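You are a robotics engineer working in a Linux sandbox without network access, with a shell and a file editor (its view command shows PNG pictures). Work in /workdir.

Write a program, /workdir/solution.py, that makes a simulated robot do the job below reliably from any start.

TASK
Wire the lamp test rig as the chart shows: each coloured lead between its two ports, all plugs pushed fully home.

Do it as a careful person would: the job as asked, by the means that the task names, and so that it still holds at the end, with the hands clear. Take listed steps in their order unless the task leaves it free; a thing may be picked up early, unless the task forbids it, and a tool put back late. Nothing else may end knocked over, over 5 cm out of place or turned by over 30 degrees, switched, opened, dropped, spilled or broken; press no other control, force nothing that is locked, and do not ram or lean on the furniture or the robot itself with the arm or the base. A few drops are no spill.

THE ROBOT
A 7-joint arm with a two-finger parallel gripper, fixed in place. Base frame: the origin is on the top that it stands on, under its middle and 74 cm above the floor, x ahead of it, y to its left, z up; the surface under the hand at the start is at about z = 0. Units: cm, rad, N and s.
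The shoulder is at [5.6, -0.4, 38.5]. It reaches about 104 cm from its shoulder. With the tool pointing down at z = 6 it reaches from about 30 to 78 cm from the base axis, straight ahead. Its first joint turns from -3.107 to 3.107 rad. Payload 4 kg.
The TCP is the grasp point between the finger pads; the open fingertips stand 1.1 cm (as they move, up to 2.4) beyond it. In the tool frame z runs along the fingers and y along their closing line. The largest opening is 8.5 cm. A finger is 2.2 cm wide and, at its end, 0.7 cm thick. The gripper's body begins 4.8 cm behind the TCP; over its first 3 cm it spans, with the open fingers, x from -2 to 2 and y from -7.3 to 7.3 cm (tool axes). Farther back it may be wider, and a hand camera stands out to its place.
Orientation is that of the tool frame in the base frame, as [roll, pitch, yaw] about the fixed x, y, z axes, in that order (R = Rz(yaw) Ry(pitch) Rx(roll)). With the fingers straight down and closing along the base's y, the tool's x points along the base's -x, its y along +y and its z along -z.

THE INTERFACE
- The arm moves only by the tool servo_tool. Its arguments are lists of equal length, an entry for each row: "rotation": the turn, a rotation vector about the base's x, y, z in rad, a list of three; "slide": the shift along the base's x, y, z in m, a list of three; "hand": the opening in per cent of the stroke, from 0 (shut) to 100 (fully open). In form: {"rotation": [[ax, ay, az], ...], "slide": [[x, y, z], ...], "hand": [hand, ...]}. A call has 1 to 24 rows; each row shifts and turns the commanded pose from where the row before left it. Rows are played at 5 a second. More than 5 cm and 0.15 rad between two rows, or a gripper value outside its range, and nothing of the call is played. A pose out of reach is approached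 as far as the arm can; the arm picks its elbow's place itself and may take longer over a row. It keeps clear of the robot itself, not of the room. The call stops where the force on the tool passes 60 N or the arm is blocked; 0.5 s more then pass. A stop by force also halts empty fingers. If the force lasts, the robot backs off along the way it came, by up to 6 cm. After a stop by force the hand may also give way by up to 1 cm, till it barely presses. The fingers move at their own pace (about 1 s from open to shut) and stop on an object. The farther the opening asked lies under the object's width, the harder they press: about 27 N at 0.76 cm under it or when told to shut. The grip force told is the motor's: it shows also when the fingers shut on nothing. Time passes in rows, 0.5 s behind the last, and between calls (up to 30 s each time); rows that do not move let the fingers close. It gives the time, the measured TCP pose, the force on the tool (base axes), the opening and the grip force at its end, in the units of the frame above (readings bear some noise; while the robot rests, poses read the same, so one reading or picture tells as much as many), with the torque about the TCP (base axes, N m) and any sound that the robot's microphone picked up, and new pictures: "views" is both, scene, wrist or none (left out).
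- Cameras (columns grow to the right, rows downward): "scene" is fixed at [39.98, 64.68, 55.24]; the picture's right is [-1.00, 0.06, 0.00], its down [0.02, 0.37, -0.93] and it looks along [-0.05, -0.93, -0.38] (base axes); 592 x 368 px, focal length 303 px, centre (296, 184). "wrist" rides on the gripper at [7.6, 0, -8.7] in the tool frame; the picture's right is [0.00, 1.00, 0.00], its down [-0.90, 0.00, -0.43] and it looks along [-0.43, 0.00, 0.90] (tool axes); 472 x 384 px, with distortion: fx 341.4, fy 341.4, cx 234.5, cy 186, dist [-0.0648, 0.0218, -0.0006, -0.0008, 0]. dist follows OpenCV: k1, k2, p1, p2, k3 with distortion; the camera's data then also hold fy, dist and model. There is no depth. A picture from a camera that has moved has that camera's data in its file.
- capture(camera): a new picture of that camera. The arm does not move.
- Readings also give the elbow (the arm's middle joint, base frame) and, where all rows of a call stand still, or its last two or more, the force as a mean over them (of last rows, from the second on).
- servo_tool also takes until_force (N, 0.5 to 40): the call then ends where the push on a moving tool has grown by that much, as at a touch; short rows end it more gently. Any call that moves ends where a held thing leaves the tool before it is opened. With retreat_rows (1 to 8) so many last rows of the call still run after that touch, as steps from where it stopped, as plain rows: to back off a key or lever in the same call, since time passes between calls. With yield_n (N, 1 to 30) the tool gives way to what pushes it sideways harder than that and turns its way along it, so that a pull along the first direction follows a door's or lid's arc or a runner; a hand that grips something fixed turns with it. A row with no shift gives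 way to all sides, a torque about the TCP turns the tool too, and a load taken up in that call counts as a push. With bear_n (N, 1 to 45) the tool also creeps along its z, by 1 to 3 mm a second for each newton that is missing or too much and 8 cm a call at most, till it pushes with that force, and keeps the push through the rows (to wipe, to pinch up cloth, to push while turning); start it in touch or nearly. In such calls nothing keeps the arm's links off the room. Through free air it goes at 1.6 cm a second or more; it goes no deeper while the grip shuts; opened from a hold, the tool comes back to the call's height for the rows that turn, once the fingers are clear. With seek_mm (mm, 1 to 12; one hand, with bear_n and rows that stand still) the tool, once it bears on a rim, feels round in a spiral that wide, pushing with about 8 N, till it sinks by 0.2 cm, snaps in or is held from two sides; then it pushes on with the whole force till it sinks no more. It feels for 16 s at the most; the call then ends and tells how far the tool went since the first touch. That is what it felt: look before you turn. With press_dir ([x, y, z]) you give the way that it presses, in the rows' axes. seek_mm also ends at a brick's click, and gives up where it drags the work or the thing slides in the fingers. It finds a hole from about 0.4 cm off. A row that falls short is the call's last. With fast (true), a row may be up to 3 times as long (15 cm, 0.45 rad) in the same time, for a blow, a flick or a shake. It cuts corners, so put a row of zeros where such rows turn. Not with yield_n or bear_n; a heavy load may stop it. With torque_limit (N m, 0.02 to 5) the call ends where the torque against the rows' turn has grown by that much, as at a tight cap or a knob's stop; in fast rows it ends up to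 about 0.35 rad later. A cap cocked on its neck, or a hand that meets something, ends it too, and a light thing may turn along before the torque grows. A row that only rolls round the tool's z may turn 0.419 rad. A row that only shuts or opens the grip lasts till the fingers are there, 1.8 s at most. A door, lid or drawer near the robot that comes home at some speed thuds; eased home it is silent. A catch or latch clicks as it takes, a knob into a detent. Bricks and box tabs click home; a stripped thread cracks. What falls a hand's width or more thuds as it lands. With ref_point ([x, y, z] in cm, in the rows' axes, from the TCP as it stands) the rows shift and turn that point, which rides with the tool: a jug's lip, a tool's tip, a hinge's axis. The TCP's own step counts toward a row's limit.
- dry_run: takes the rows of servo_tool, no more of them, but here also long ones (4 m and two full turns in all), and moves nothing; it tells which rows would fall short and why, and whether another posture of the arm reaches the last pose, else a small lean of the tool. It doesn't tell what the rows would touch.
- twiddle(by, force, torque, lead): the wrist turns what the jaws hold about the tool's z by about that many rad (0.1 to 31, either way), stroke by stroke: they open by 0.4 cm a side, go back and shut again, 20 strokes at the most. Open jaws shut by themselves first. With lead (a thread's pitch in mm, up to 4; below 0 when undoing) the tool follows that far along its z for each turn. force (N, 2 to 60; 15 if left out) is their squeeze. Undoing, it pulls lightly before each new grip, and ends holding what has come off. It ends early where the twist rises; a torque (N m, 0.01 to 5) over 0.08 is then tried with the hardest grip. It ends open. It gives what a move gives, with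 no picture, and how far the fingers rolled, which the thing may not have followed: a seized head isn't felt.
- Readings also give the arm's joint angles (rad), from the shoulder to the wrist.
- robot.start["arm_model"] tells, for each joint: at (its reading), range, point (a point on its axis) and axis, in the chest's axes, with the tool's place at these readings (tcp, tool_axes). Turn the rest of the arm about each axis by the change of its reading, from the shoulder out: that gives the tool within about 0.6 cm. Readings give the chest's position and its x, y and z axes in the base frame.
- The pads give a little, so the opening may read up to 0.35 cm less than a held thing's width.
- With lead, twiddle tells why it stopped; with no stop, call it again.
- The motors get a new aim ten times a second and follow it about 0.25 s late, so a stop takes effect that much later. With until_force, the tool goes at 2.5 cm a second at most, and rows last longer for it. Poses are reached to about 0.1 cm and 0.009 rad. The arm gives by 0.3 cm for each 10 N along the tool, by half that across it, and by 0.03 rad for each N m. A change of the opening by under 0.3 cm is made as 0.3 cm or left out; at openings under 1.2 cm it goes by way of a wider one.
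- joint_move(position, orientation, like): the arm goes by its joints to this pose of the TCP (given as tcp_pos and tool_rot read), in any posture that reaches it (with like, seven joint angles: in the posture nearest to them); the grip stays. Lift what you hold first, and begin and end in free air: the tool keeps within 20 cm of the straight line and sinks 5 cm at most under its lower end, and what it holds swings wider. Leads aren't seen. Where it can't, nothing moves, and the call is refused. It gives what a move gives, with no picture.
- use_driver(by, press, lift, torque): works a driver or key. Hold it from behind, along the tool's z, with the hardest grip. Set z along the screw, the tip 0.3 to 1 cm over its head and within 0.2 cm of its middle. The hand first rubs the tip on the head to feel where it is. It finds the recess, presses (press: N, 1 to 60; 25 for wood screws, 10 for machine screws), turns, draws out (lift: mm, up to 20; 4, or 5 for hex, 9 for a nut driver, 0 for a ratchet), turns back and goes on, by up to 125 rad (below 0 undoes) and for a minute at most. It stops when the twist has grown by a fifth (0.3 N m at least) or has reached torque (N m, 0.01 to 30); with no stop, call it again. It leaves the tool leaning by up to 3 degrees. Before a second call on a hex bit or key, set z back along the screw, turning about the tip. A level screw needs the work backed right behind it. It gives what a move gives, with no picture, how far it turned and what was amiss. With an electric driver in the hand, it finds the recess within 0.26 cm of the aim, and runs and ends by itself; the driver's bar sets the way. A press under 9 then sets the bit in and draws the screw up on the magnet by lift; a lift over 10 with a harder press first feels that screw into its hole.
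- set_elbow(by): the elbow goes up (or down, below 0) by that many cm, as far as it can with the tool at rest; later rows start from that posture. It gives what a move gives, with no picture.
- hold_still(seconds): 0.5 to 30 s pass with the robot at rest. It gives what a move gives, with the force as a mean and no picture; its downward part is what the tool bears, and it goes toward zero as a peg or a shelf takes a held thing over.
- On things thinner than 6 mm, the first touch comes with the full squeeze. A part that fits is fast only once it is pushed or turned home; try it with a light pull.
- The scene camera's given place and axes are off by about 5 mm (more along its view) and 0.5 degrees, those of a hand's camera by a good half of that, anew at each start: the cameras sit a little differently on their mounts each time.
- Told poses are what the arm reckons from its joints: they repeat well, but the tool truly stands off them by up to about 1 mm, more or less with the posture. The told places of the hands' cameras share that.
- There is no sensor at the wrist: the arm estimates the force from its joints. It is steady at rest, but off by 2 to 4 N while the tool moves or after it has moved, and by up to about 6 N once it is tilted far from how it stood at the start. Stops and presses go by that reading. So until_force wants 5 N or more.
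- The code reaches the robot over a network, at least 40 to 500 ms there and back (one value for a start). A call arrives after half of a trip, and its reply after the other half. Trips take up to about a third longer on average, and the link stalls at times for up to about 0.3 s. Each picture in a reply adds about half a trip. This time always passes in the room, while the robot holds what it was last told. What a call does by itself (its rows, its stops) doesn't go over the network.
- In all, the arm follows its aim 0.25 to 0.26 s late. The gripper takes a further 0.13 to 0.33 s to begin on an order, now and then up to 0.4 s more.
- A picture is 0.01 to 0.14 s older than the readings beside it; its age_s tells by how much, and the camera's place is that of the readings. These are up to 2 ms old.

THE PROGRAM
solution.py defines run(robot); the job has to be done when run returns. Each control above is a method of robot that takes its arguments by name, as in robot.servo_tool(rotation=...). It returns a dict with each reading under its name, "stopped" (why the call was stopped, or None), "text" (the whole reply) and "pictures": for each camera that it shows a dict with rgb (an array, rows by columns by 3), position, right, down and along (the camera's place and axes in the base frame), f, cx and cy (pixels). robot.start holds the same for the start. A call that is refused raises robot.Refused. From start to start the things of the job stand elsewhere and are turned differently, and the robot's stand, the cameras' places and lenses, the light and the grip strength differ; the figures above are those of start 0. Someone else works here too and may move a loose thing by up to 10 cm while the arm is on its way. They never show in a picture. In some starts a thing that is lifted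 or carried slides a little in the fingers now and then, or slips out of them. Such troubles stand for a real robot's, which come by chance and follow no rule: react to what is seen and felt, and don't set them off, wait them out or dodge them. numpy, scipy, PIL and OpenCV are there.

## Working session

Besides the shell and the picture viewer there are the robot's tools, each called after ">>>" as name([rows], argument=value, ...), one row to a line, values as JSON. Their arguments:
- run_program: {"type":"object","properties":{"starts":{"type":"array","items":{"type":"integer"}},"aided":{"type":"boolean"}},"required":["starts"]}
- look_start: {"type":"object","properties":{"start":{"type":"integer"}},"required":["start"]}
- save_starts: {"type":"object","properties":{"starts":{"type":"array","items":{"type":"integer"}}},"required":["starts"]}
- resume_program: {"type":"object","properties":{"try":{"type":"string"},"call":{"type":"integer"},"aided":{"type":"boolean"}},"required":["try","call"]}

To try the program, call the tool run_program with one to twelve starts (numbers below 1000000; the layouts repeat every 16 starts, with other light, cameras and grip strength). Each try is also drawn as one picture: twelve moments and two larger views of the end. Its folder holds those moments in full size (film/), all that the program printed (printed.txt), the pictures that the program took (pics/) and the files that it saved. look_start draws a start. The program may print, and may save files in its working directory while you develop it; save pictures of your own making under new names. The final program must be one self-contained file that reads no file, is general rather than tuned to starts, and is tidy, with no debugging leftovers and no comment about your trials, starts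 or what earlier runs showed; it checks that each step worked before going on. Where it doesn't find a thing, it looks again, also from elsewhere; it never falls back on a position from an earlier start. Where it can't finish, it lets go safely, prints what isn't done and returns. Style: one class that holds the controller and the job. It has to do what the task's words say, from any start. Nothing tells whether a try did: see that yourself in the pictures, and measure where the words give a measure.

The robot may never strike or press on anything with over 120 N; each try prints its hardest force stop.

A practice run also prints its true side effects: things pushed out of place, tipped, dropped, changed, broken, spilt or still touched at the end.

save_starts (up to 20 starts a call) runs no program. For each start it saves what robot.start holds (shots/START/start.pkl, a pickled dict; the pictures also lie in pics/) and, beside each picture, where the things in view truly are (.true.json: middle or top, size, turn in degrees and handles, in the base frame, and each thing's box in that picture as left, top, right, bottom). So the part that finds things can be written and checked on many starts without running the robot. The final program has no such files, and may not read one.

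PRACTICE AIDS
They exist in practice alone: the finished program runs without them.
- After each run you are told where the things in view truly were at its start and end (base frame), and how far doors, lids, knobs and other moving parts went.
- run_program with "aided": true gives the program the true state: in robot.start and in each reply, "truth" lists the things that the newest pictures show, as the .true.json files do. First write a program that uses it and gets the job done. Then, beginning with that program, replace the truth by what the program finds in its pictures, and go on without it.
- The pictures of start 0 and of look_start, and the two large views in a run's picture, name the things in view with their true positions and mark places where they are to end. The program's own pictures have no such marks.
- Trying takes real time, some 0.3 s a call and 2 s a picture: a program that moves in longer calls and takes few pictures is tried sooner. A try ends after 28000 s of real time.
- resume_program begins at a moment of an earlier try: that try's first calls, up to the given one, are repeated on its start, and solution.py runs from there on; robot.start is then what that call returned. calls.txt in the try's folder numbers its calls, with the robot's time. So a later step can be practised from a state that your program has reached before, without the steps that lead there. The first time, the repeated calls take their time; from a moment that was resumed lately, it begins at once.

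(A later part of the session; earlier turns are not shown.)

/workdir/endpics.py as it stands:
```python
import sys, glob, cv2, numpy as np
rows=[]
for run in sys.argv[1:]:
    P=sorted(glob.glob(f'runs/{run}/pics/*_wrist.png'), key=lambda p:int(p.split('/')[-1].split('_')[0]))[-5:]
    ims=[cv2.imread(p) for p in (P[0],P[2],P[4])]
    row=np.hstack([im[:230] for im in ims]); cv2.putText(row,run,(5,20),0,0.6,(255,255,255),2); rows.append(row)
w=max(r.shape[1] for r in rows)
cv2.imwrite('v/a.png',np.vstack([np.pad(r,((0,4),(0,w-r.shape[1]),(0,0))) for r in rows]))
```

>>> run_program(starts=[400,401,402,404,405,406,407,408,411,412,414,415])

```text
start 400: the program ran to its end; ended at 1007 s after 373 calls; force stops 0; side effects: none; picture: runs/044_start400/film.png
truly, at the start (base frame, cm): red test lead middle [59.0, -14.2, 0.3]; red banana plug middle [59.0, -32.4, 0.7], turned 12.0 degrees; red banana plug middle [59.0, 3.9, 0.7], turned 6.0 degrees; yellow test lead middle [51.0, -17.0, 0.3]; yellow banana plug middle [51.4, -35.2, 0.7], turned -169.0 degrees; yellow banana plug middle [50.5, 1.1, 0.7], turned -32.0 degrees; green test lead middle [66.1, -13.1, 0.3]; green banana plug middle [66.5, -31.2, 0.7], turned -21.0 degrees; green banana plug middle [65.7, 5.0, 0.7], turned -51.0 degrees; blue test lead middle [55.4, -16.8, 0.3]; blue banana plug middle [55.6, -34.9, 0.7], turned -168.0 degrees; blue banana plug middle [55.3, 1.3, 0.7], turned -170.0 degrees; black test lead middle [64.0, -19.9, 0.3]; black banana plug middle [63.9, -38.0, 0.7], turned -23.0 degrees; black banana plug middle [64.1, -1.7, 0.7], turned -52.0 degrees; wiring chart middle [24.9, -17.9, 15.4], turned 95.0 degrees
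truly, at the end (base frame, cm): red test lead middle [59.1, -31.5, 2.2]; red banana plug middle [49.5, -26.9, 4.2], turned 87.0 degrees; yellow test lead middle [58.4, -14.3, 3.0]; yellow banana plug middle [49.5, -22.7, 4.2], turned 74.0 degrees; yellow banana plug middle [49.5, -9.3, 4.2], turned 90.0 degrees; green test lead middle [59.2, -3.4, 2.3]; green banana plug middle [49.5, -5.1, 4.2], turned 50.0 degrees; green banana plug middle [49.5, -0.5, 4.2], turned -82.0 degrees; blue test lead middle [56.6, -8.7, 2.4]; blue banana plug middle [49.5, -18.1, 4.2], turned -135.0 degrees; blue banana plug middle [49.5, 3.7, 4.2], turned 90.0 degrees; black test lead middle [58.3, -22.8, 2.4]; black banana plug middle [49.5, -31.5, 4.2], turned 87.0 degrees; black banana plug middle [49.5, -13.9, 4.2], turned 8.0 degrees; wiring chart middle [24.9, -17.9, 15.4], turned 95.0 degrees
Done: all leads are wired as the chart shows, and all plugs are home.

start 401: the program ran to its end; ended at 1217 s after 466 calls; force stops 0; side effects: none; picture: runs/044_start401/film.png
truly, at the start (base frame, cm): red test lead middle [16.4, 60.0, 0.3]; red banana plug middle [29.2, 47.1, 0.7], turned 57.0 degrees; red banana plug middle [3.6, 72.8, 0.7], turned 51.0 degrees; yellow test lead middle [9.9, 56.2, 0.3]; yellow banana plug middle [22.2, 43.0, 0.7], turned -128.0 degrees; yellow banana plug middle [-2.5, 69.5, 0.7], turned 10.0 degrees; green test lead middle [22.0, 65.7, 0.3]; green banana plug middle [34.9, 53.0, 0.7], turned 23.0 degrees; green banana plug middle [9.1, 78.5, 0.7], turned -6.0 degrees; blue test lead middle [19.2, 52.5, 0.3]; blue banana plug middle [31.2, 38.9, 0.7], turned -128.0 degrees; blue banana plug middle [7.3, 66.2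, 0.7], turned -129.0 degrees; black test lead middle [22.9, 60.0, 0.3]; black banana plug middle [35.9, 47.3, 0.7], turned 23.0 degrees; black banana plug middle [9.9, 72.7, 0.7], turned -6.0 degrees; address label middle [30.4, 19.8, 7.5], turned 135.0 degrees
truly, at the end (base frame, cm): red test lead middle [29.0, 47.5, 2.2]; red banana plug middle [24.9, 38.1, 4.2], turned -66.0 degrees; red banana plug middle [18.7, 44.3, 4.2], turned 135.0 degrees; yellow test lead middle [15.3, 59.5, 3.0]; yellow banana plug middle [15.7, 47.3, 4.2], turned 116.0 degrees; yellow banana plug middle [6.3, 56.8, 4.2], turned 135.0 degrees; green test lead middle [8.9, 67.8, 2.3]; green banana plug middle [3.3, 59.7, 4.2], turned 126.0 degrees; green banana plug middle [0.0, 63.0, 4.2], turned 124.0 degrees; blue test lead middle [10.8, 63.2, 2.4]; blue banana plug middle [12.5, 50.5, 4.2], turned -83.0 degrees; blue banana plug middle [-2.9, 65.9, 4.2], turned 135.0 degrees; black test lead middle [22.1, 53.4, 2.6]; black banana plug middle [22.0, 41.0, 4.2], turned -107.0 degrees; black banana plug middle [9.5, 53.5, 4.2], turned 130.0 degrees; wiring chart middle [-6.4, 35.4, 15.4], turned 131.0 degrees
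The free end of the red lead cannot be taken; laying the lead anew.
Done: all leads are wired as the chart shows, and all plugs are home.

start 402: the program ran to its end; ended at 981 s after 383 calls; force stops 0; side effects: none; picture: runs/044_start402/film.png
truly, at the start (base frame, cm): red test lead middle [59.0, -14.2, 0.3]; red banana plug middle [59.0, -32.4, 0.7], turned 12.0 degrees; red banana plug middle [59.0, 3.9, 0.7], turned 6.0 degrees; yellow test lead middle [51.5, -13.6, 0.3]; yellow banana plug middle [50.5, -31.7, 0.7], turned -174.0 degrees; yellow banana plug middle [52.4, 4.5, 0.7], turned -36.0 degrees; green test lead middle [66.1, -15.4, 0.3]; green banana plug middle [66.0, -33.6, 0.7], turned -23.0 degrees; green banana plug middle [66.3, 2.7, 0.7], turned -52.0 degrees; blue test lead middle [55.5, -19.0, 0.3]; blue banana plug middle [55.4, -37.2, 0.7], turned -169.0 degrees; blue banana plug middle [55.7, -0.9, 0.7], turned -171.0 degrees; black test lead middle [62.2, -19.2, 0.3]; black banana plug middle [62.0, -37.3, 0.7], turned -23.0 degrees; black banana plug middle [62.4, -1.0, 0.7], turned -53.0 degrees; wiring chart middle [25.7, -18.1, 15.4], turned 84.0 degrees
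truly, at the end (base frame, cm): red test lead middle [59.1, -31.6, 2.4]; red banana plug middle [49.5, -35.7, 4.2], turned -90.0 degrees; red banana plug middle [49.5, -26.9, 4.2], turned -107.0 degrees; yellow test lead middle [58.3, -14.1, 3.0]; yellow banana plug middle [49.5, -22.7, 4.2], turned -100.0 degrees; yellow banana plug middle [49.5, -9.3, 4.2], turned -76.0 degrees; green test lead middle [59.2, -3.3, 2.3]; green banana plug middle [49.5, -5.1, 4.2], turned -68.0 degrees; green banana plug middle [49.5, -0.5, 4.2], turned 84.0 degrees; blue test lead middle [56.5, -8.8, 2.4]; blue banana plug middle [49.5, -18.1, 4.2], turned -111.0 degrees; blue banana plug middle [49.5, 3.7, 4.2], turned 90.0 degrees; black test lead middle [58.2, -22.8, 2.2]; black banana plug middle [49.5, -31.5, 4.2], turned -43.0 degrees; black banana plug middle [49.5, -13.9, 4.2], turned -74.0 degrees; wiring chart middle [25.7, -18.1, 15.4], turned 84.0 degrees
The lead has slipped from the fingers.
There is no plug in resistor +.
Done: all leads are wired as the chart shows, and all plugs are home.

start 404: the program ran to its end; ended at 1006 s after 403 calls; force stops 0; side effects: none; picture: runs/044_start404/film.png
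truly, at the start (base frame, cm): red test lead middle [54.6, 30.8, 0.4]; red banana plug middle [58.5, 13.2, 0.7], turned 33.0 degrees; red banana plug middle [54.0, 48.9, 0.7], turned -166.0 degrees; yellow test lead middle [47.9, 31.3, 0.4]; yellow banana plug middle [53.8, 14.5, 1.0], turned -14.0 degrees; yellow banana plug middle [46.4, 49.3, 0.7], turned -174.0 degrees; green test lead middle [62.1, 29.8, 0.3]; green banana plug middle [61.5, 11.6, 0.7], turned -26.0 degrees; green banana plug middle [62.6, 47.9, 0.7], turned -49.0 degrees; blue test lead middle [48.9, 23.7, 0.3]; blue banana plug middle [46.4, 5.8, 0.7], turned -167.0 degrees; blue banana plug middle [51.5, 41.7, 0.7], turned -154.0 degrees; black test lead middle [55.2, 23.9, 0.3]; black banana plug middle [52.9, 5.9, 0.7], turned -29.0 degrees; black banana plug middle [57.7, 41.9, 0.7], turned -32.0 degrees; wiring chart middle [20.1, 31.8, 15.4], turned 82.0 degrees
truly, at the end (base frame, cm): red test lead middle [53.1, 16.6, 2.9]; red banana plug middle [44.6, 9.3, 4.2], turned 90.0 degrees; red banana plug middle [44.6, 18.1, 4.2], turned 90.0 degrees; yellow test lead middle [53.7, 28.9, 2.1]; yellow banana plug middle [44.6, 22.3, 4.2], turned -90.0 degrees; yellow banana plug middle [44.6, 35.7, 4.2], turned -90.0 degrees; green test lead middle [54.2, 41.7, 2.3]; green banana plug middle [44.6, 39.9, 4.2], turned -99.0 degrees; green banana plug middle [44.6, 44.5, 4.2], turned 87.0 degrees; blue test lead middle [52.0, 38.5, 2.2]; blue banana plug middle [44.6, 26.9, 4.2], turned 90.0 degrees; blue banana plug middle [44.6, 48.7, 4.2], turned -85.0 degrees; black test lead middle [53.2, 21.7, 2.5]; black banana plug middle [44.6, 13.5, 4.2], turned 90.0 degrees; black banana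 plug middle [44.6, 31.1, 4.2], turned 54.0 degrees; wiring chart middle [20.1, 31.8, 15.4], turned 82.0 degrees
Done: all leads are wired as the chart shows, and all plugs are home.

start 405: the program ran to its end; ended at 999 s after 406 calls; force stops 0; side effects: none; picture: runs/044_start405/film.png
truly, at the start (base frame, cm): red test lead middle [59.0, -14.2, 0.3]; red banana plug middle [59.0, -32.3, 0.7], turned 12.0 degrees; red banana plug middle [59.0, 3.9, 0.7], turned 6.0 degrees; yellow test lead middle [52.6, -13.7, 0.3]; yellow banana plug middle [52.9, -31.8, 0.7], turned -170.0 degrees; yellow banana plug middle [52.2, 4.5, 0.7], turned -32.0 degrees; green test lead middle [66.9, -12.9, 0.3]; green banana plug middle [66.6, -31.0, 0.7], turned -23.0 degrees; green banana plug middle [67.1, 5.3, 0.7], turned -53.0 degrees; blue test lead middle [55.9, -18.0, 0.3]; blue banana plug middle [55.9, -36.1, 0.7], turned 150.0 degrees; blue banana plug middle [55.9, 0.2, 0.7], turned 179.0 degrees; black test lead middle [63.1, -17.2, 0.3]; black banana plug middle [63.1, -35.3, 0.7], turned -23.0 degrees; black banana plug middle [63.2, 1.0, 0.7], turned -52.0 degrees; wiring chart middle [25.3, -18.1, 15.4], turned 88.0 degrees
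truly, at the end (base frame, cm): red test lead middle [59.2, -30.8, 2.5]; red banana plug middle [49.5, -35.7, 4.2], turned 90.0 degrees; red banana plug middle [49.5, -26.9, 4.2], turned 90.0 degrees; yellow test lead middle [58.1, -13.2, 2.3]; yellow banana plug middle [49.5, -22.7, 4.2], turned -99.0 degrees; yellow banana plug middle [49.5, -9.3, 4.2], turned -87.0 degrees; green test lead middle [59.2, -3.3, 2.3]; green banana plug middle [49.5, -5.1, 4.2], turned -4.0 degrees; green banana plug middle [49.5, -0.5, 4.2], turned 92.0 degrees; blue test lead middle [56.5, -8.8, 2.5]; blue banana plug middle [49.5, -18.1, 4.2], turned 125.0 degrees; blue banana plug middle [49.5, 3.7, 4.2], turned 90.0 degrees; black test lead middle [58.3, -22.8, 2.5]; black banana plug middle [49.5, -31.5, 4.2], turned 78.0 degrees; black banana plug middle [49.5, -13.9, 4.2], turned -14.0 degrees; wiring chart middle [25.3, -18.1, 15.4], turned 88.0 degrees
The free end of the red lead cannot be taken; laying the lead anew.
Done: all leads are wired as the chart shows, and all plugs are home.

start 406: the program ran to its end; ended at 1117 s after 401 calls; force stops 0; side effects: none; picture: runs/044_start406/film.png
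truly, at the start (base frame, cm): red test lead middle [16.4, 60.0, 0.3]; red banana plug middle [29.2, 47.1, 0.7], turned 57.0 degrees; red banana plug middle [3.5, 72.8, 0.7], turned 51.0 degrees; yellow test lead middle [13.3, 52.9, 0.3]; yellow banana plug middle [25.7, 39.7, 0.7], turned -127.0 degrees; yellow banana plug middle [0.8, 66.1, 0.7], turned 10.0 degrees; green test lead middle [24.2, 63.9, 0.3]; green banana plug middle [37.0, 51.0, 0.7], turned 22.0 degrees; green banana plug middle [11.4, 76.8, 0.7], turned -7.0 degrees; blue test lead middle [15.2, 55.7, 0.3]; blue banana plug middle [27.6, 42.5, 0.7], turned -126.0 degrees; blue banana plug middle [2.8, 69.0, 0.7], turned -127.0 degrees; black test lead middle [23.3, 59.3, 0.3]; black banana plug middle [36.1, 46.4, 0.7], turned 22.0 degrees; black banana plug middle [10.5, 72.2, 0.7], turned -7.0 degrees; wiring chart middle [-5.9, 37.9, 15.4], turned 135.0 degrees
truly, at the end (base frame, cm): red test lead middle [29.2, 47.1, 2.2]; red banana plug middle [24.9, 38.1, 4.2], turned -45.0 degrees; red banana plug middle [18.7, 44.3, 4.2], turned -146.0 degrees; yellow test lead middle [15.1, 60.0, 2.4]; yellow banana plug middle [15.7, 47.3, 4.2], turned 136.0 degrees; yellow banana plug middle [6.2, 56.8, 4.2], turned -42.0 degrees; green test lead middle [8.9, 67.8, 2.3]; green banana plug middle [3.3, 59.7, 4.2], turned 40.0 degrees; green banana plug middle [0.0, 63.0, 4.2], turned 134.0 degrees; blue test lead middle [10.8, 61.9, 2.4]; blue banana plug middle [12.5, 50.5, 4.2], turned -47.0 degrees; blue banana plug middle [-3.0, 65.9, 4.2], turned 135.0 degrees; black test lead middle [22.0, 53.3, 2.3]; black banana plug middle [22.0, 41.1, 4.2], turned 126.0 degrees; black banana plug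 middle [9.5, 53.5, 4.2], turned 126.0 degrees; wiring chart middle [-5.9, 37.9, 15.4], turned 135.0 degrees
The free end of the red lead cannot be taken; laying the lead anew.
Done: all leads are wired as the chart shows, and all plugs are home.

start 407: the program ran to its end; ended at 906 s after 374 calls; force stops 0; side effects: none; picture: runs/044_start407/film.png
truly, at the start (base frame, cm): red test lead middle [14.2, 59.0, 0.3]; red banana plug middle [32.3, 59.0, 0.7], turned 102.0 degrees; red banana plug middle [-3.9, 59.0, 0.7], turned 96.0 degrees; yellow test lead middle [19.3, 51.2, 0.3]; yellow banana plug middle [37.4, 50.3, 0.7], turned -83.0 degrees; yellow banana plug middle [1.2, 52.1, 0.7], turned 54.0 degrees; green test lead middle [13.0, 65.9, 0.3]; green banana plug middle [31.1, 66.1, 0.7], turned 68.0 degrees; green banana plug middle [-5.2, 65.7, 0.7], turned 39.0 degrees; blue test lead middle [13.9, 55.1, 0.3]; blue banana plug middle [32.0, 55.1, 0.7], turned -79.0 degrees; blue banana plug middle [-4.3, 55.2, 0.7], turned -80.0 degrees; black test lead middle [17.7, 62.1, 0.3]; black banana plug middle [35.9, 62.1, 0.7], turned 65.0 degrees; black banana plug middle [-0.5, 62.1, 0.7], turned 37.0 degrees; wiring chart middle [18.0, 30.3, 15.4], turned 180.0 degrees
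truly, at the end (base frame, cm): red test lead middle [31.5, 59.2, 2.2]; red banana plug middle [35.7, 49.6, 4.2], turned -26.0 degrees; red banana plug middle [26.9, 49.6, 4.2], turned 78.0 degrees; yellow test lead middle [15.2, 58.2, 2.3]; yellow banana plug middle [22.7, 49.6, 4.2], turned -168.0 degrees; yellow banana plug middle [9.3, 49.6, 4.2], turned 4.0 degrees; green test lead middle [3.6, 59.2, 2.3]; green banana plug middle [5.1, 49.6, 4.2], turned 40.0 degrees; green banana plug middle [0.5, 49.6, 4.2], turned 164.0 degrees; blue test lead middle [9.0, 56.0, 2.2]; blue banana plug middle [18.1, 49.6, 4.2], turned 68.0 degrees; blue banana plug middle [-3.7, 49.6, 4.2], turned 180.0 degrees; black test lead middle [22.8, 58.2, 2.2]; black banana plug middle [31.5, 49.6, 4.2], turned -9.0 degrees; black banana plug middle [13.9, 49.6, 4.2], turned 158.0 degrees; wiring chart middle [18.0, 30.3, 15.4], turned 180.0 degrees
Done: all leads are wired as the chart shows, and all plugs are home.

start 408: the program ran to its end; ended at 1296 s after 513 calls; force stops 0; side effects: none; picture: runs/044_start408/film.png
truly, at the start (base frame, cm): red test lead middle [15.7, 60.9, 0.3]; red banana plug middle [28.6, 48.1, 0.7], turned 45.0 degrees; red banana plug middle [2.8, 73.6, 0.7], turned 44.0 degrees; yellow test lead middle [14.1, 52.3, 0.3]; yellow banana plug middle [27.0, 39.5, 0.7], turned -126.0 degrees; yellow banana plug middle [1.2, 65.1, 0.7], turned 12.0 degrees; green test lead middle [21.2, 66.6, 0.3]; green banana plug middle [33.9, 53.7, 0.7], turned 22.0 degrees; green banana plug middle [8.5, 79.6, 0.7], turned -7.0 degrees; blue test lead middle [19.5, 55.2, 0.3]; blue banana plug middle [32.4, 42.4, 0.7], turned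 -115.0 degrees; blue banana plug middle [6.6, 68.0, 0.7], turned -124.0 degrees; black test lead middle [19.6, 62.2, 0.3]; black banana plug middle [32.6, 49.6, 0.7], turned 23.0 degrees; black banana plug middle [6.6, 74.9, 0.7], turned -6.0 degrees; wiring chart middle [-8.4, 36.2, 15.4], turned 139.0 degrees
truly, at the end (base frame, cm): red test lead middle [28.9, 47.5, 2.2]; red banana plug middle [24.9, 38.1, 4.2], turned -45.0 degrees; red banana plug middle [18.7, 44.3, 4.2], turned -44.0 degrees; yellow test lead middle [17.7, 58.3, 2.1]; yellow banana plug middle [15.7, 47.3, 4.2], turned -46.0 degrees; yellow banana plug middle [6.2, 56.7, 4.2], turned 26.0 degrees; green test lead middle [8.7, 68.0, 2.5]; green banana plug middle [3.3, 59.7, 4.2], turned 135.0 degrees; green banana plug middle [0.0, 63.0, 4.2], turned 135.0 degrees; blue test lead middle [10.7, 63.4, 2.8]; blue banana plug middle [12.5, 50.5, 4.2], turned -144.0 degrees; blue banana plug middle [-3.0, 65.9, 4.2], turned 135.0 degrees; black test lead middle [22.0, 53.4, 2.5]; black banana plug middle [21.9, 41.1, 4.2], turned 127.0 degrees; black banana plug middle [9.5, 53.5, 4.2], turned 132.0 degrees; wiring chart middle [-8.4, 36.2, 15.4], turned 139.0 degrees
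The free end of the red lead cannot be taken; laying the lead anew.
Done: all leads are wired as the chart shows, and all plugs are home.

start 411: the program ran to its end; ended at 970 s after 396 calls; force stops 0; side effects: none; picture: runs/044_start411/film.png
truly, at the start (base frame, cm): red test lead middle [14.2, 59.0, 0.3]; red banana plug middle [32.3, 59.0, 0.7], turned 102.0 degrees; red banana plug middle [-3.9, 59.0, 0.7], turned 96.0 degrees; yellow test lead middle [14.0, 51.6, 0.3]; yellow banana plug middle [32.1, 50.5, 0.7], turned -84.0 degrees; yellow banana plug middle [-4.1, 52.6, 0.7], turned 53.0 degrees; green test lead middle [19.0, 66.6, 0.3]; green banana plug middle [37.1, 67.1, 0.7], turned 69.0 degrees; green banana plug middle [0.8, 66.2, 0.7], turned 40.0 degrees; blue test lead middle [21.5, 54.7, 0.3]; blue banana plug middle [39.7, 54.7, 0.7], turned -79.0 degrees; blue banana plug middle [3.4, 54.7, 0.7], turned -80.0 degrees; black test lead middle [15.6, 62.6, 0.3]; black banana plug middle [33.8, 62.1, 0.7], turned 66.0 degrees; black banana plug middle [-2.5, 63.1, 0.7], turned 37.0 degrees; address label middle [52.5, 40.5, 7.5], turned -180.0 degrees
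truly, at the end (base frame, cm): red test lead middle [30.5, 59.1, 2.6]; red banana plug middle [35.7, 49.6, 4.2], turned 180.0 degrees; red banana plug middle [26.9, 49.6, 4.2], turned 180.0 degrees; yellow test lead middle [13.2, 58.0, 2.4]; yellow banana plug middle [22.7, 49.6, 4.2], turned -176.0 degrees; yellow banana plug middle [9.3, 49.6, 4.2], turned 3.0 degrees; green test lead middle [3.3, 59.2, 2.3]; green banana plug middle [5.1, 49.6, 4.2], turned 31.0 degrees; green banana plug middle [0.5, 49.6, 4.2], turned -5.0 degrees; blue test lead middle [8.6, 56.7, 2.4]; blue banana plug middle [18.1, 49.6, 4.2], turned -179.0 degrees; blue banana plug middle [-3.7, 49.6, 4.2], turned 180.0 degrees; black test lead middle [22.9, 58.4, 2.5]; black banana plug middle [31.5, 49.6, 4.2], turned 43.0 degrees; black banana plug middle [13.9, 49.6, 4.2], turned 173.0 degrees; wiring chart middle [19.6, 22.8, 15.4], turned 177.0 degrees
The free end of the red lead cannot be taken; laying the lead anew.
Done: all leads are wired as the chart shows, and all plugs are home.

start 412: the program ran to its end; ended at 1218 s after 525 calls; force stops 0; side effects: none; picture: runs/044_start412/film.png
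truly, at the start (base frame, cm): red test lead middle [43.4, 32.8, 0.3]; red banana plug middle [56.3, 20.0, 0.7], turned 45.0 degrees; red banana plug middle [30.5, 45.6, 0.7], turned 44.0 degrees; yellow test lead middle [39.6, 26.8, 0.3]; yellow banana plug middle [52.0, 13.5, 0.7], turned -128.0 degrees; yellow banana plug middle [27.2, 40.0, 0.7], turned 10.0 degrees; green test lead middle [50.6, 36.8, 0.3]; green banana plug middle [62.8, 23.4, 0.7], turned 20.0 degrees; green banana plug middle [38.3, 50.2, 0.7], turned -9.0 degrees; blue test lead middle [46.9, 25.4, 0.3]; blue banana plug middle [33.7, 37.9, 0.7], turned -123.0 degrees; black test lead middle [50.7, 30.1, 0.3]; black banana plug middle [63.2, 16.9, 0.7], turned 21.0 degrees; black banana plug middle [38.1, 43.2, 0.7], turned -8.0 degrees; wiring chart middle [25.9, 5.9, 15.4], turned 134.0 degrees
truly, at the end (base frame, cm): red test lead middle [57.2, 19.1, 2.2]; red banana plug middle [53.2, 9.8, 4.2], turned -45.0 degrees; yellow test lead middle [45.9, 30.1, 2.1]; yellow banana plug middle [44.0, 19.0, 4.2], turned -53.0 degrees; yellow banana plug middle [34.5, 28.5, 4.2], turned -40.0 degrees; green test lead middle [37.1, 39.6, 2.3]; green banana plug middle [31.6, 31.4, 4.2], turned -45.0 degrees; green banana plug middle [28.3, 34.7, 4.2], turned -39.0 degrees; blue test lead middle [39.0, 35.2, 2.7]; blue banana plug middle [40.8, 22.3, 4.2], turned -109.0 degrees; blue banana plug middle [25.3, 37.7, 4.2], turned 135.0 degrees; black test lead middle [50.4, 25.1, 2.5]; black banana plug middle [50.2, 12.8, 4.2], turned -54.0 degrees; black banana plug middle [37.8, 25.2, 4.2], turned 130.0 degrees; wiring chart middle [25.9, 5.9, 15.4], turned 134.0 degrees
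The free end of the red lead cannot be taken; laying the lead anew.
Done: all leads are wired as the chart shows, and all plugs are home.

start 414: the program ran to its end; ended at 1438 s after 563 calls; force stops 0; side effects: none; picture: runs/044_start414/film.png
truly, at the start (base frame, cm): red test lead middle [16.4, 60.0, 0.3]; red banana plug middle [29.2, 47.1, 0.7], turned 57.0 degrees; red banana plug middle [3.5, 72.8, 0.7], turned 51.0 degrees; yellow test lead middle [10.2, 54.6, 0.3]; yellow banana plug middle [23.0, 41.7, 0.7], turned -126.0 degrees; yellow banana plug middle [-2.6, 67.5, 0.7], turned 11.0 degrees; green test lead middle [21.2, 65.3, 0.3]; green banana plug middle [33.9, 52.3, 0.7], turned 22.0 degrees; green banana plug middle [8.6, 78.3, 0.7], turned -8.0 degrees; blue test lead middle [15.8, 55.6, 0.3]; blue banana plug middle [28.4, 42.5, 0.7], turned -125.0 degrees; blue banana plug middle [3.2, 68.7, 0.7], turned -126.0 degrees; black test lead middle [20.3, 61.9, 0.3]; black banana plug middle [32.8, 48.8, 0.7], turned 21.0 degrees; black banana plug middle [7.7, 75.0, 0.7], turned -8.0 degrees; wiring chart middle [-4.7, 34.3, 15.4], turned 138.0 degrees
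truly, at the end (base frame, cm): red test lead middle [28.7, 47.8, 2.3]; red banana plug middle [24.9, 38.1, 4.2], turned -43.0 degrees; red banana plug middle [18.7, 44.3, 4.2], turned -163.0 degrees; yellow test lead middle [16.1, 59.4, 3.0]; yellow banana plug middle [15.7, 47.3, 4.2], turned 141.0 degrees; yellow banana plug middle [6.2, 56.7, 4.2], turned 135.0 degrees; green test lead middle [8.8, 67.8, 2.3]; green banana plug middle [3.3, 59.7, 4.2], turned 143.0 degrees; green banana plug middle [0.0, 63.0, 4.2], turned 94.0 degrees; blue test lead middle [10.7, 62.1, 2.4]; blue banana plug middle [12.5, 50.5, 4.2], turned -47.0 degrees; blue banana plug middle [-3.0, 65.9, 4.2], turned 135.0 degrees; black test lead middle [22.0, 53.4, 2.4]; black banana plug middle [21.9, 41.1, 4.2], turned -44.0 degrees; black banana plug middle [9.5, 53.5, 4.2], turned 129.0 degrees; wiring chart middle [-4.7, 34.3, 15.4], turned 138.0 degrees
The lead has slipped from the fingers.
Pushing the plug in resistor + home once more.
Pushing the plug in switch - home once more.
Pushing the plug in meter + home once more.
Pushing the plug in lamp - home once more.
Pushing the plug in supply + home once more.
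Pushing the plug in meter - home once more.
Pushing the plug in supply - home once more.
Pushing the plug in switch + home once more.
Done: all leads are wired as the chart shows, and all plugs are home.

start 415: the program ran to its end; ended at 1330 s after 500 calls; force stops 0; side effects: none; picture: runs/044_start415/film.png
truly, at the start (base frame, cm): red test lead middle [18.0, 45.1, 0.3]; red banana plug middle [30.4, 31.9, 0.7], turned -5.0 degrees; red banana plug middle [4.9, 57.7, 0.7], turned 17.0 degrees; yellow test lead middle [12.6, 53.6, 0.3]; yellow banana plug middle [25.9, 41.2, 0.7], turned -105.0 degrees; yellow banana plug middle [-0.8, 65.7, 0.7], turned 44.0 degrees; green test lead middle [24.3, 62.9, 0.3]; green banana plug middle [36.5, 49.5, 0.7], turned 20.0 degrees; green banana plug middle [12.0, 76.2, 0.7], turned -9.0 degrees; blue test lead middle [15.3, 58.8, 0.3]; blue banana plug middle [27.8, 45.8, 0.7], turned -125.0 degrees; blue banana plug middle [2.7, 71.9, 0.7], turned -126.0 degrees; black test lead middle [21.9, 58.3, 0.3]; black banana plug middle [34.7, 45.4, 0.7], turned 22.0 degrees; black banana plug middle [9.1, 71.1, 0.7], turned -7.0 degrees; wiring chart middle [-9.9, 36.2, 15.4], turned 137.0 degrees
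truly, at the end (base frame, cm): red test lead middle [22.7, 49.6, 3.0]; red banana plug middle [24.9, 38.1, 4.2], turned -50.0 degrees; red banana plug middle [18.7, 44.3, 4.2], turned 136.0 degrees; yellow test lead middle [17.0, 58.1, 2.6]; yellow banana plug middle [15.7, 47.3, 4.2], turned -45.0 degrees; yellow banana plug middle [6.2, 56.7, 4.2], turned -45.0 degrees; green test lead middle [8.9, 67.7, 2.3]; green banana plug middle [3.3, 59.7, 4.2], turned 0.0 degrees; green banana plug middle [0.0, 63.0, 4.2], turned 134.0 degrees; blue test lead middle [10.8, 60.8, 2.7]; blue banana plug middle [12.5, 50.5, 4.2], turned 79.0 degrees; blue banana plug middle [-2.9, 65.9, 4.2], turned 134.0 degrees; black test lead middle [21.2, 54.0, 2.5]; black banana plug middle [21.9, 41.1, 4.2], turned 136.0 degrees; black banana plug middle [9.5, 53.5, 4.2], turned 130.0 degrees; wiring chart middle [-9.9, 36.2, 15.4], turned 137.0 degrees
Pushing the plug in supply + home once more.
Pushing the plug in switch + home once more.
Done: all leads are wired as the chart shows, and all plugs are home.
```

```bash
cd /workdir && python endpics.py 044_start400 044_start412 044_start402 044_start414 && cmp solution.py runs/044_start400/solution.py && cmp solution.py old/final_044.py && echo same && grep -n -E "^(import|from|class|def run)" solution.py && grep -n "print(" solution.py | cut -c1-130; grep -c -E "truth|pickle|open\(" solution.py
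```

```text
same
8:from itertools import product
9:from types import SimpleNamespace
11:import cv2
12:import numpy as np
13:from scipy.optimize import least_squares
14:from scipy.spatial.transform import Rotation
154:class Wiring:
1253:def run(robot):
219:                print("The lead has slipped from the fingers.")
262:                print("A cable holds the hand; shedding it.")
1050:        print(f"Pushing the plug in {PORT_NAMES[port]} home once more.")
1060:        print(f"The free end of the {colour} lead cannot be taken; laying the lead anew.")
1090:                print(f"There is no plug in {PORT_NAMES[port]}.")
1233:            print("Done: all leads are wired as the chart shows, and all plugs are home.")
1235:            print("Not done:", "; ".join(faults) or "no lead is wired")
1240:                print("The rig was not found.")
1242:                print("The chart could not be read.")
1244:                print("The ports could not be measured.")
1248:            print("The arm refused a move:", refusal)
0
```

View /workdir/v/a.png

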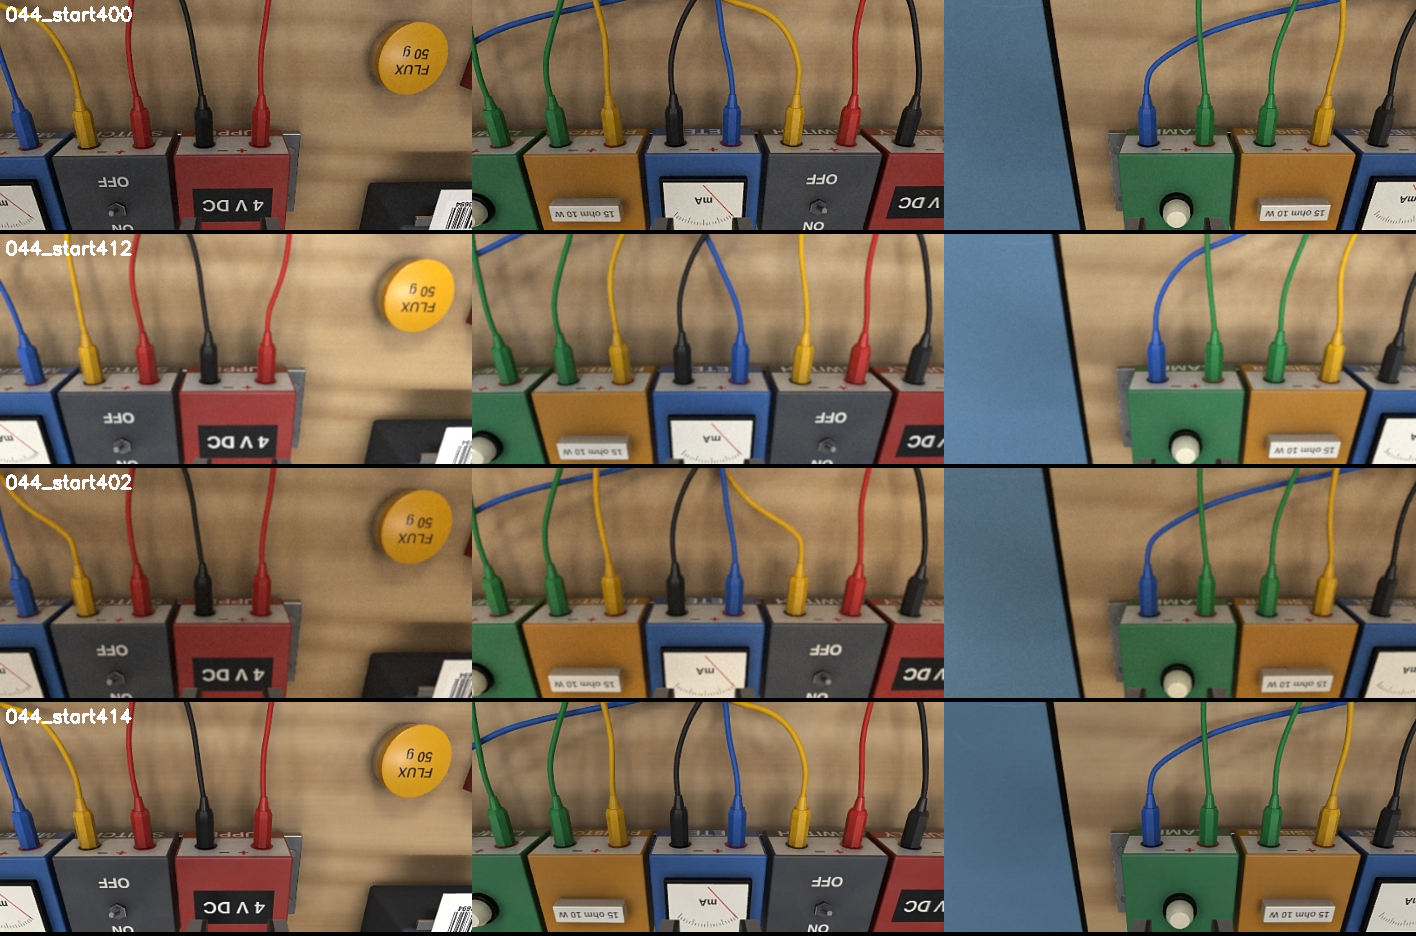

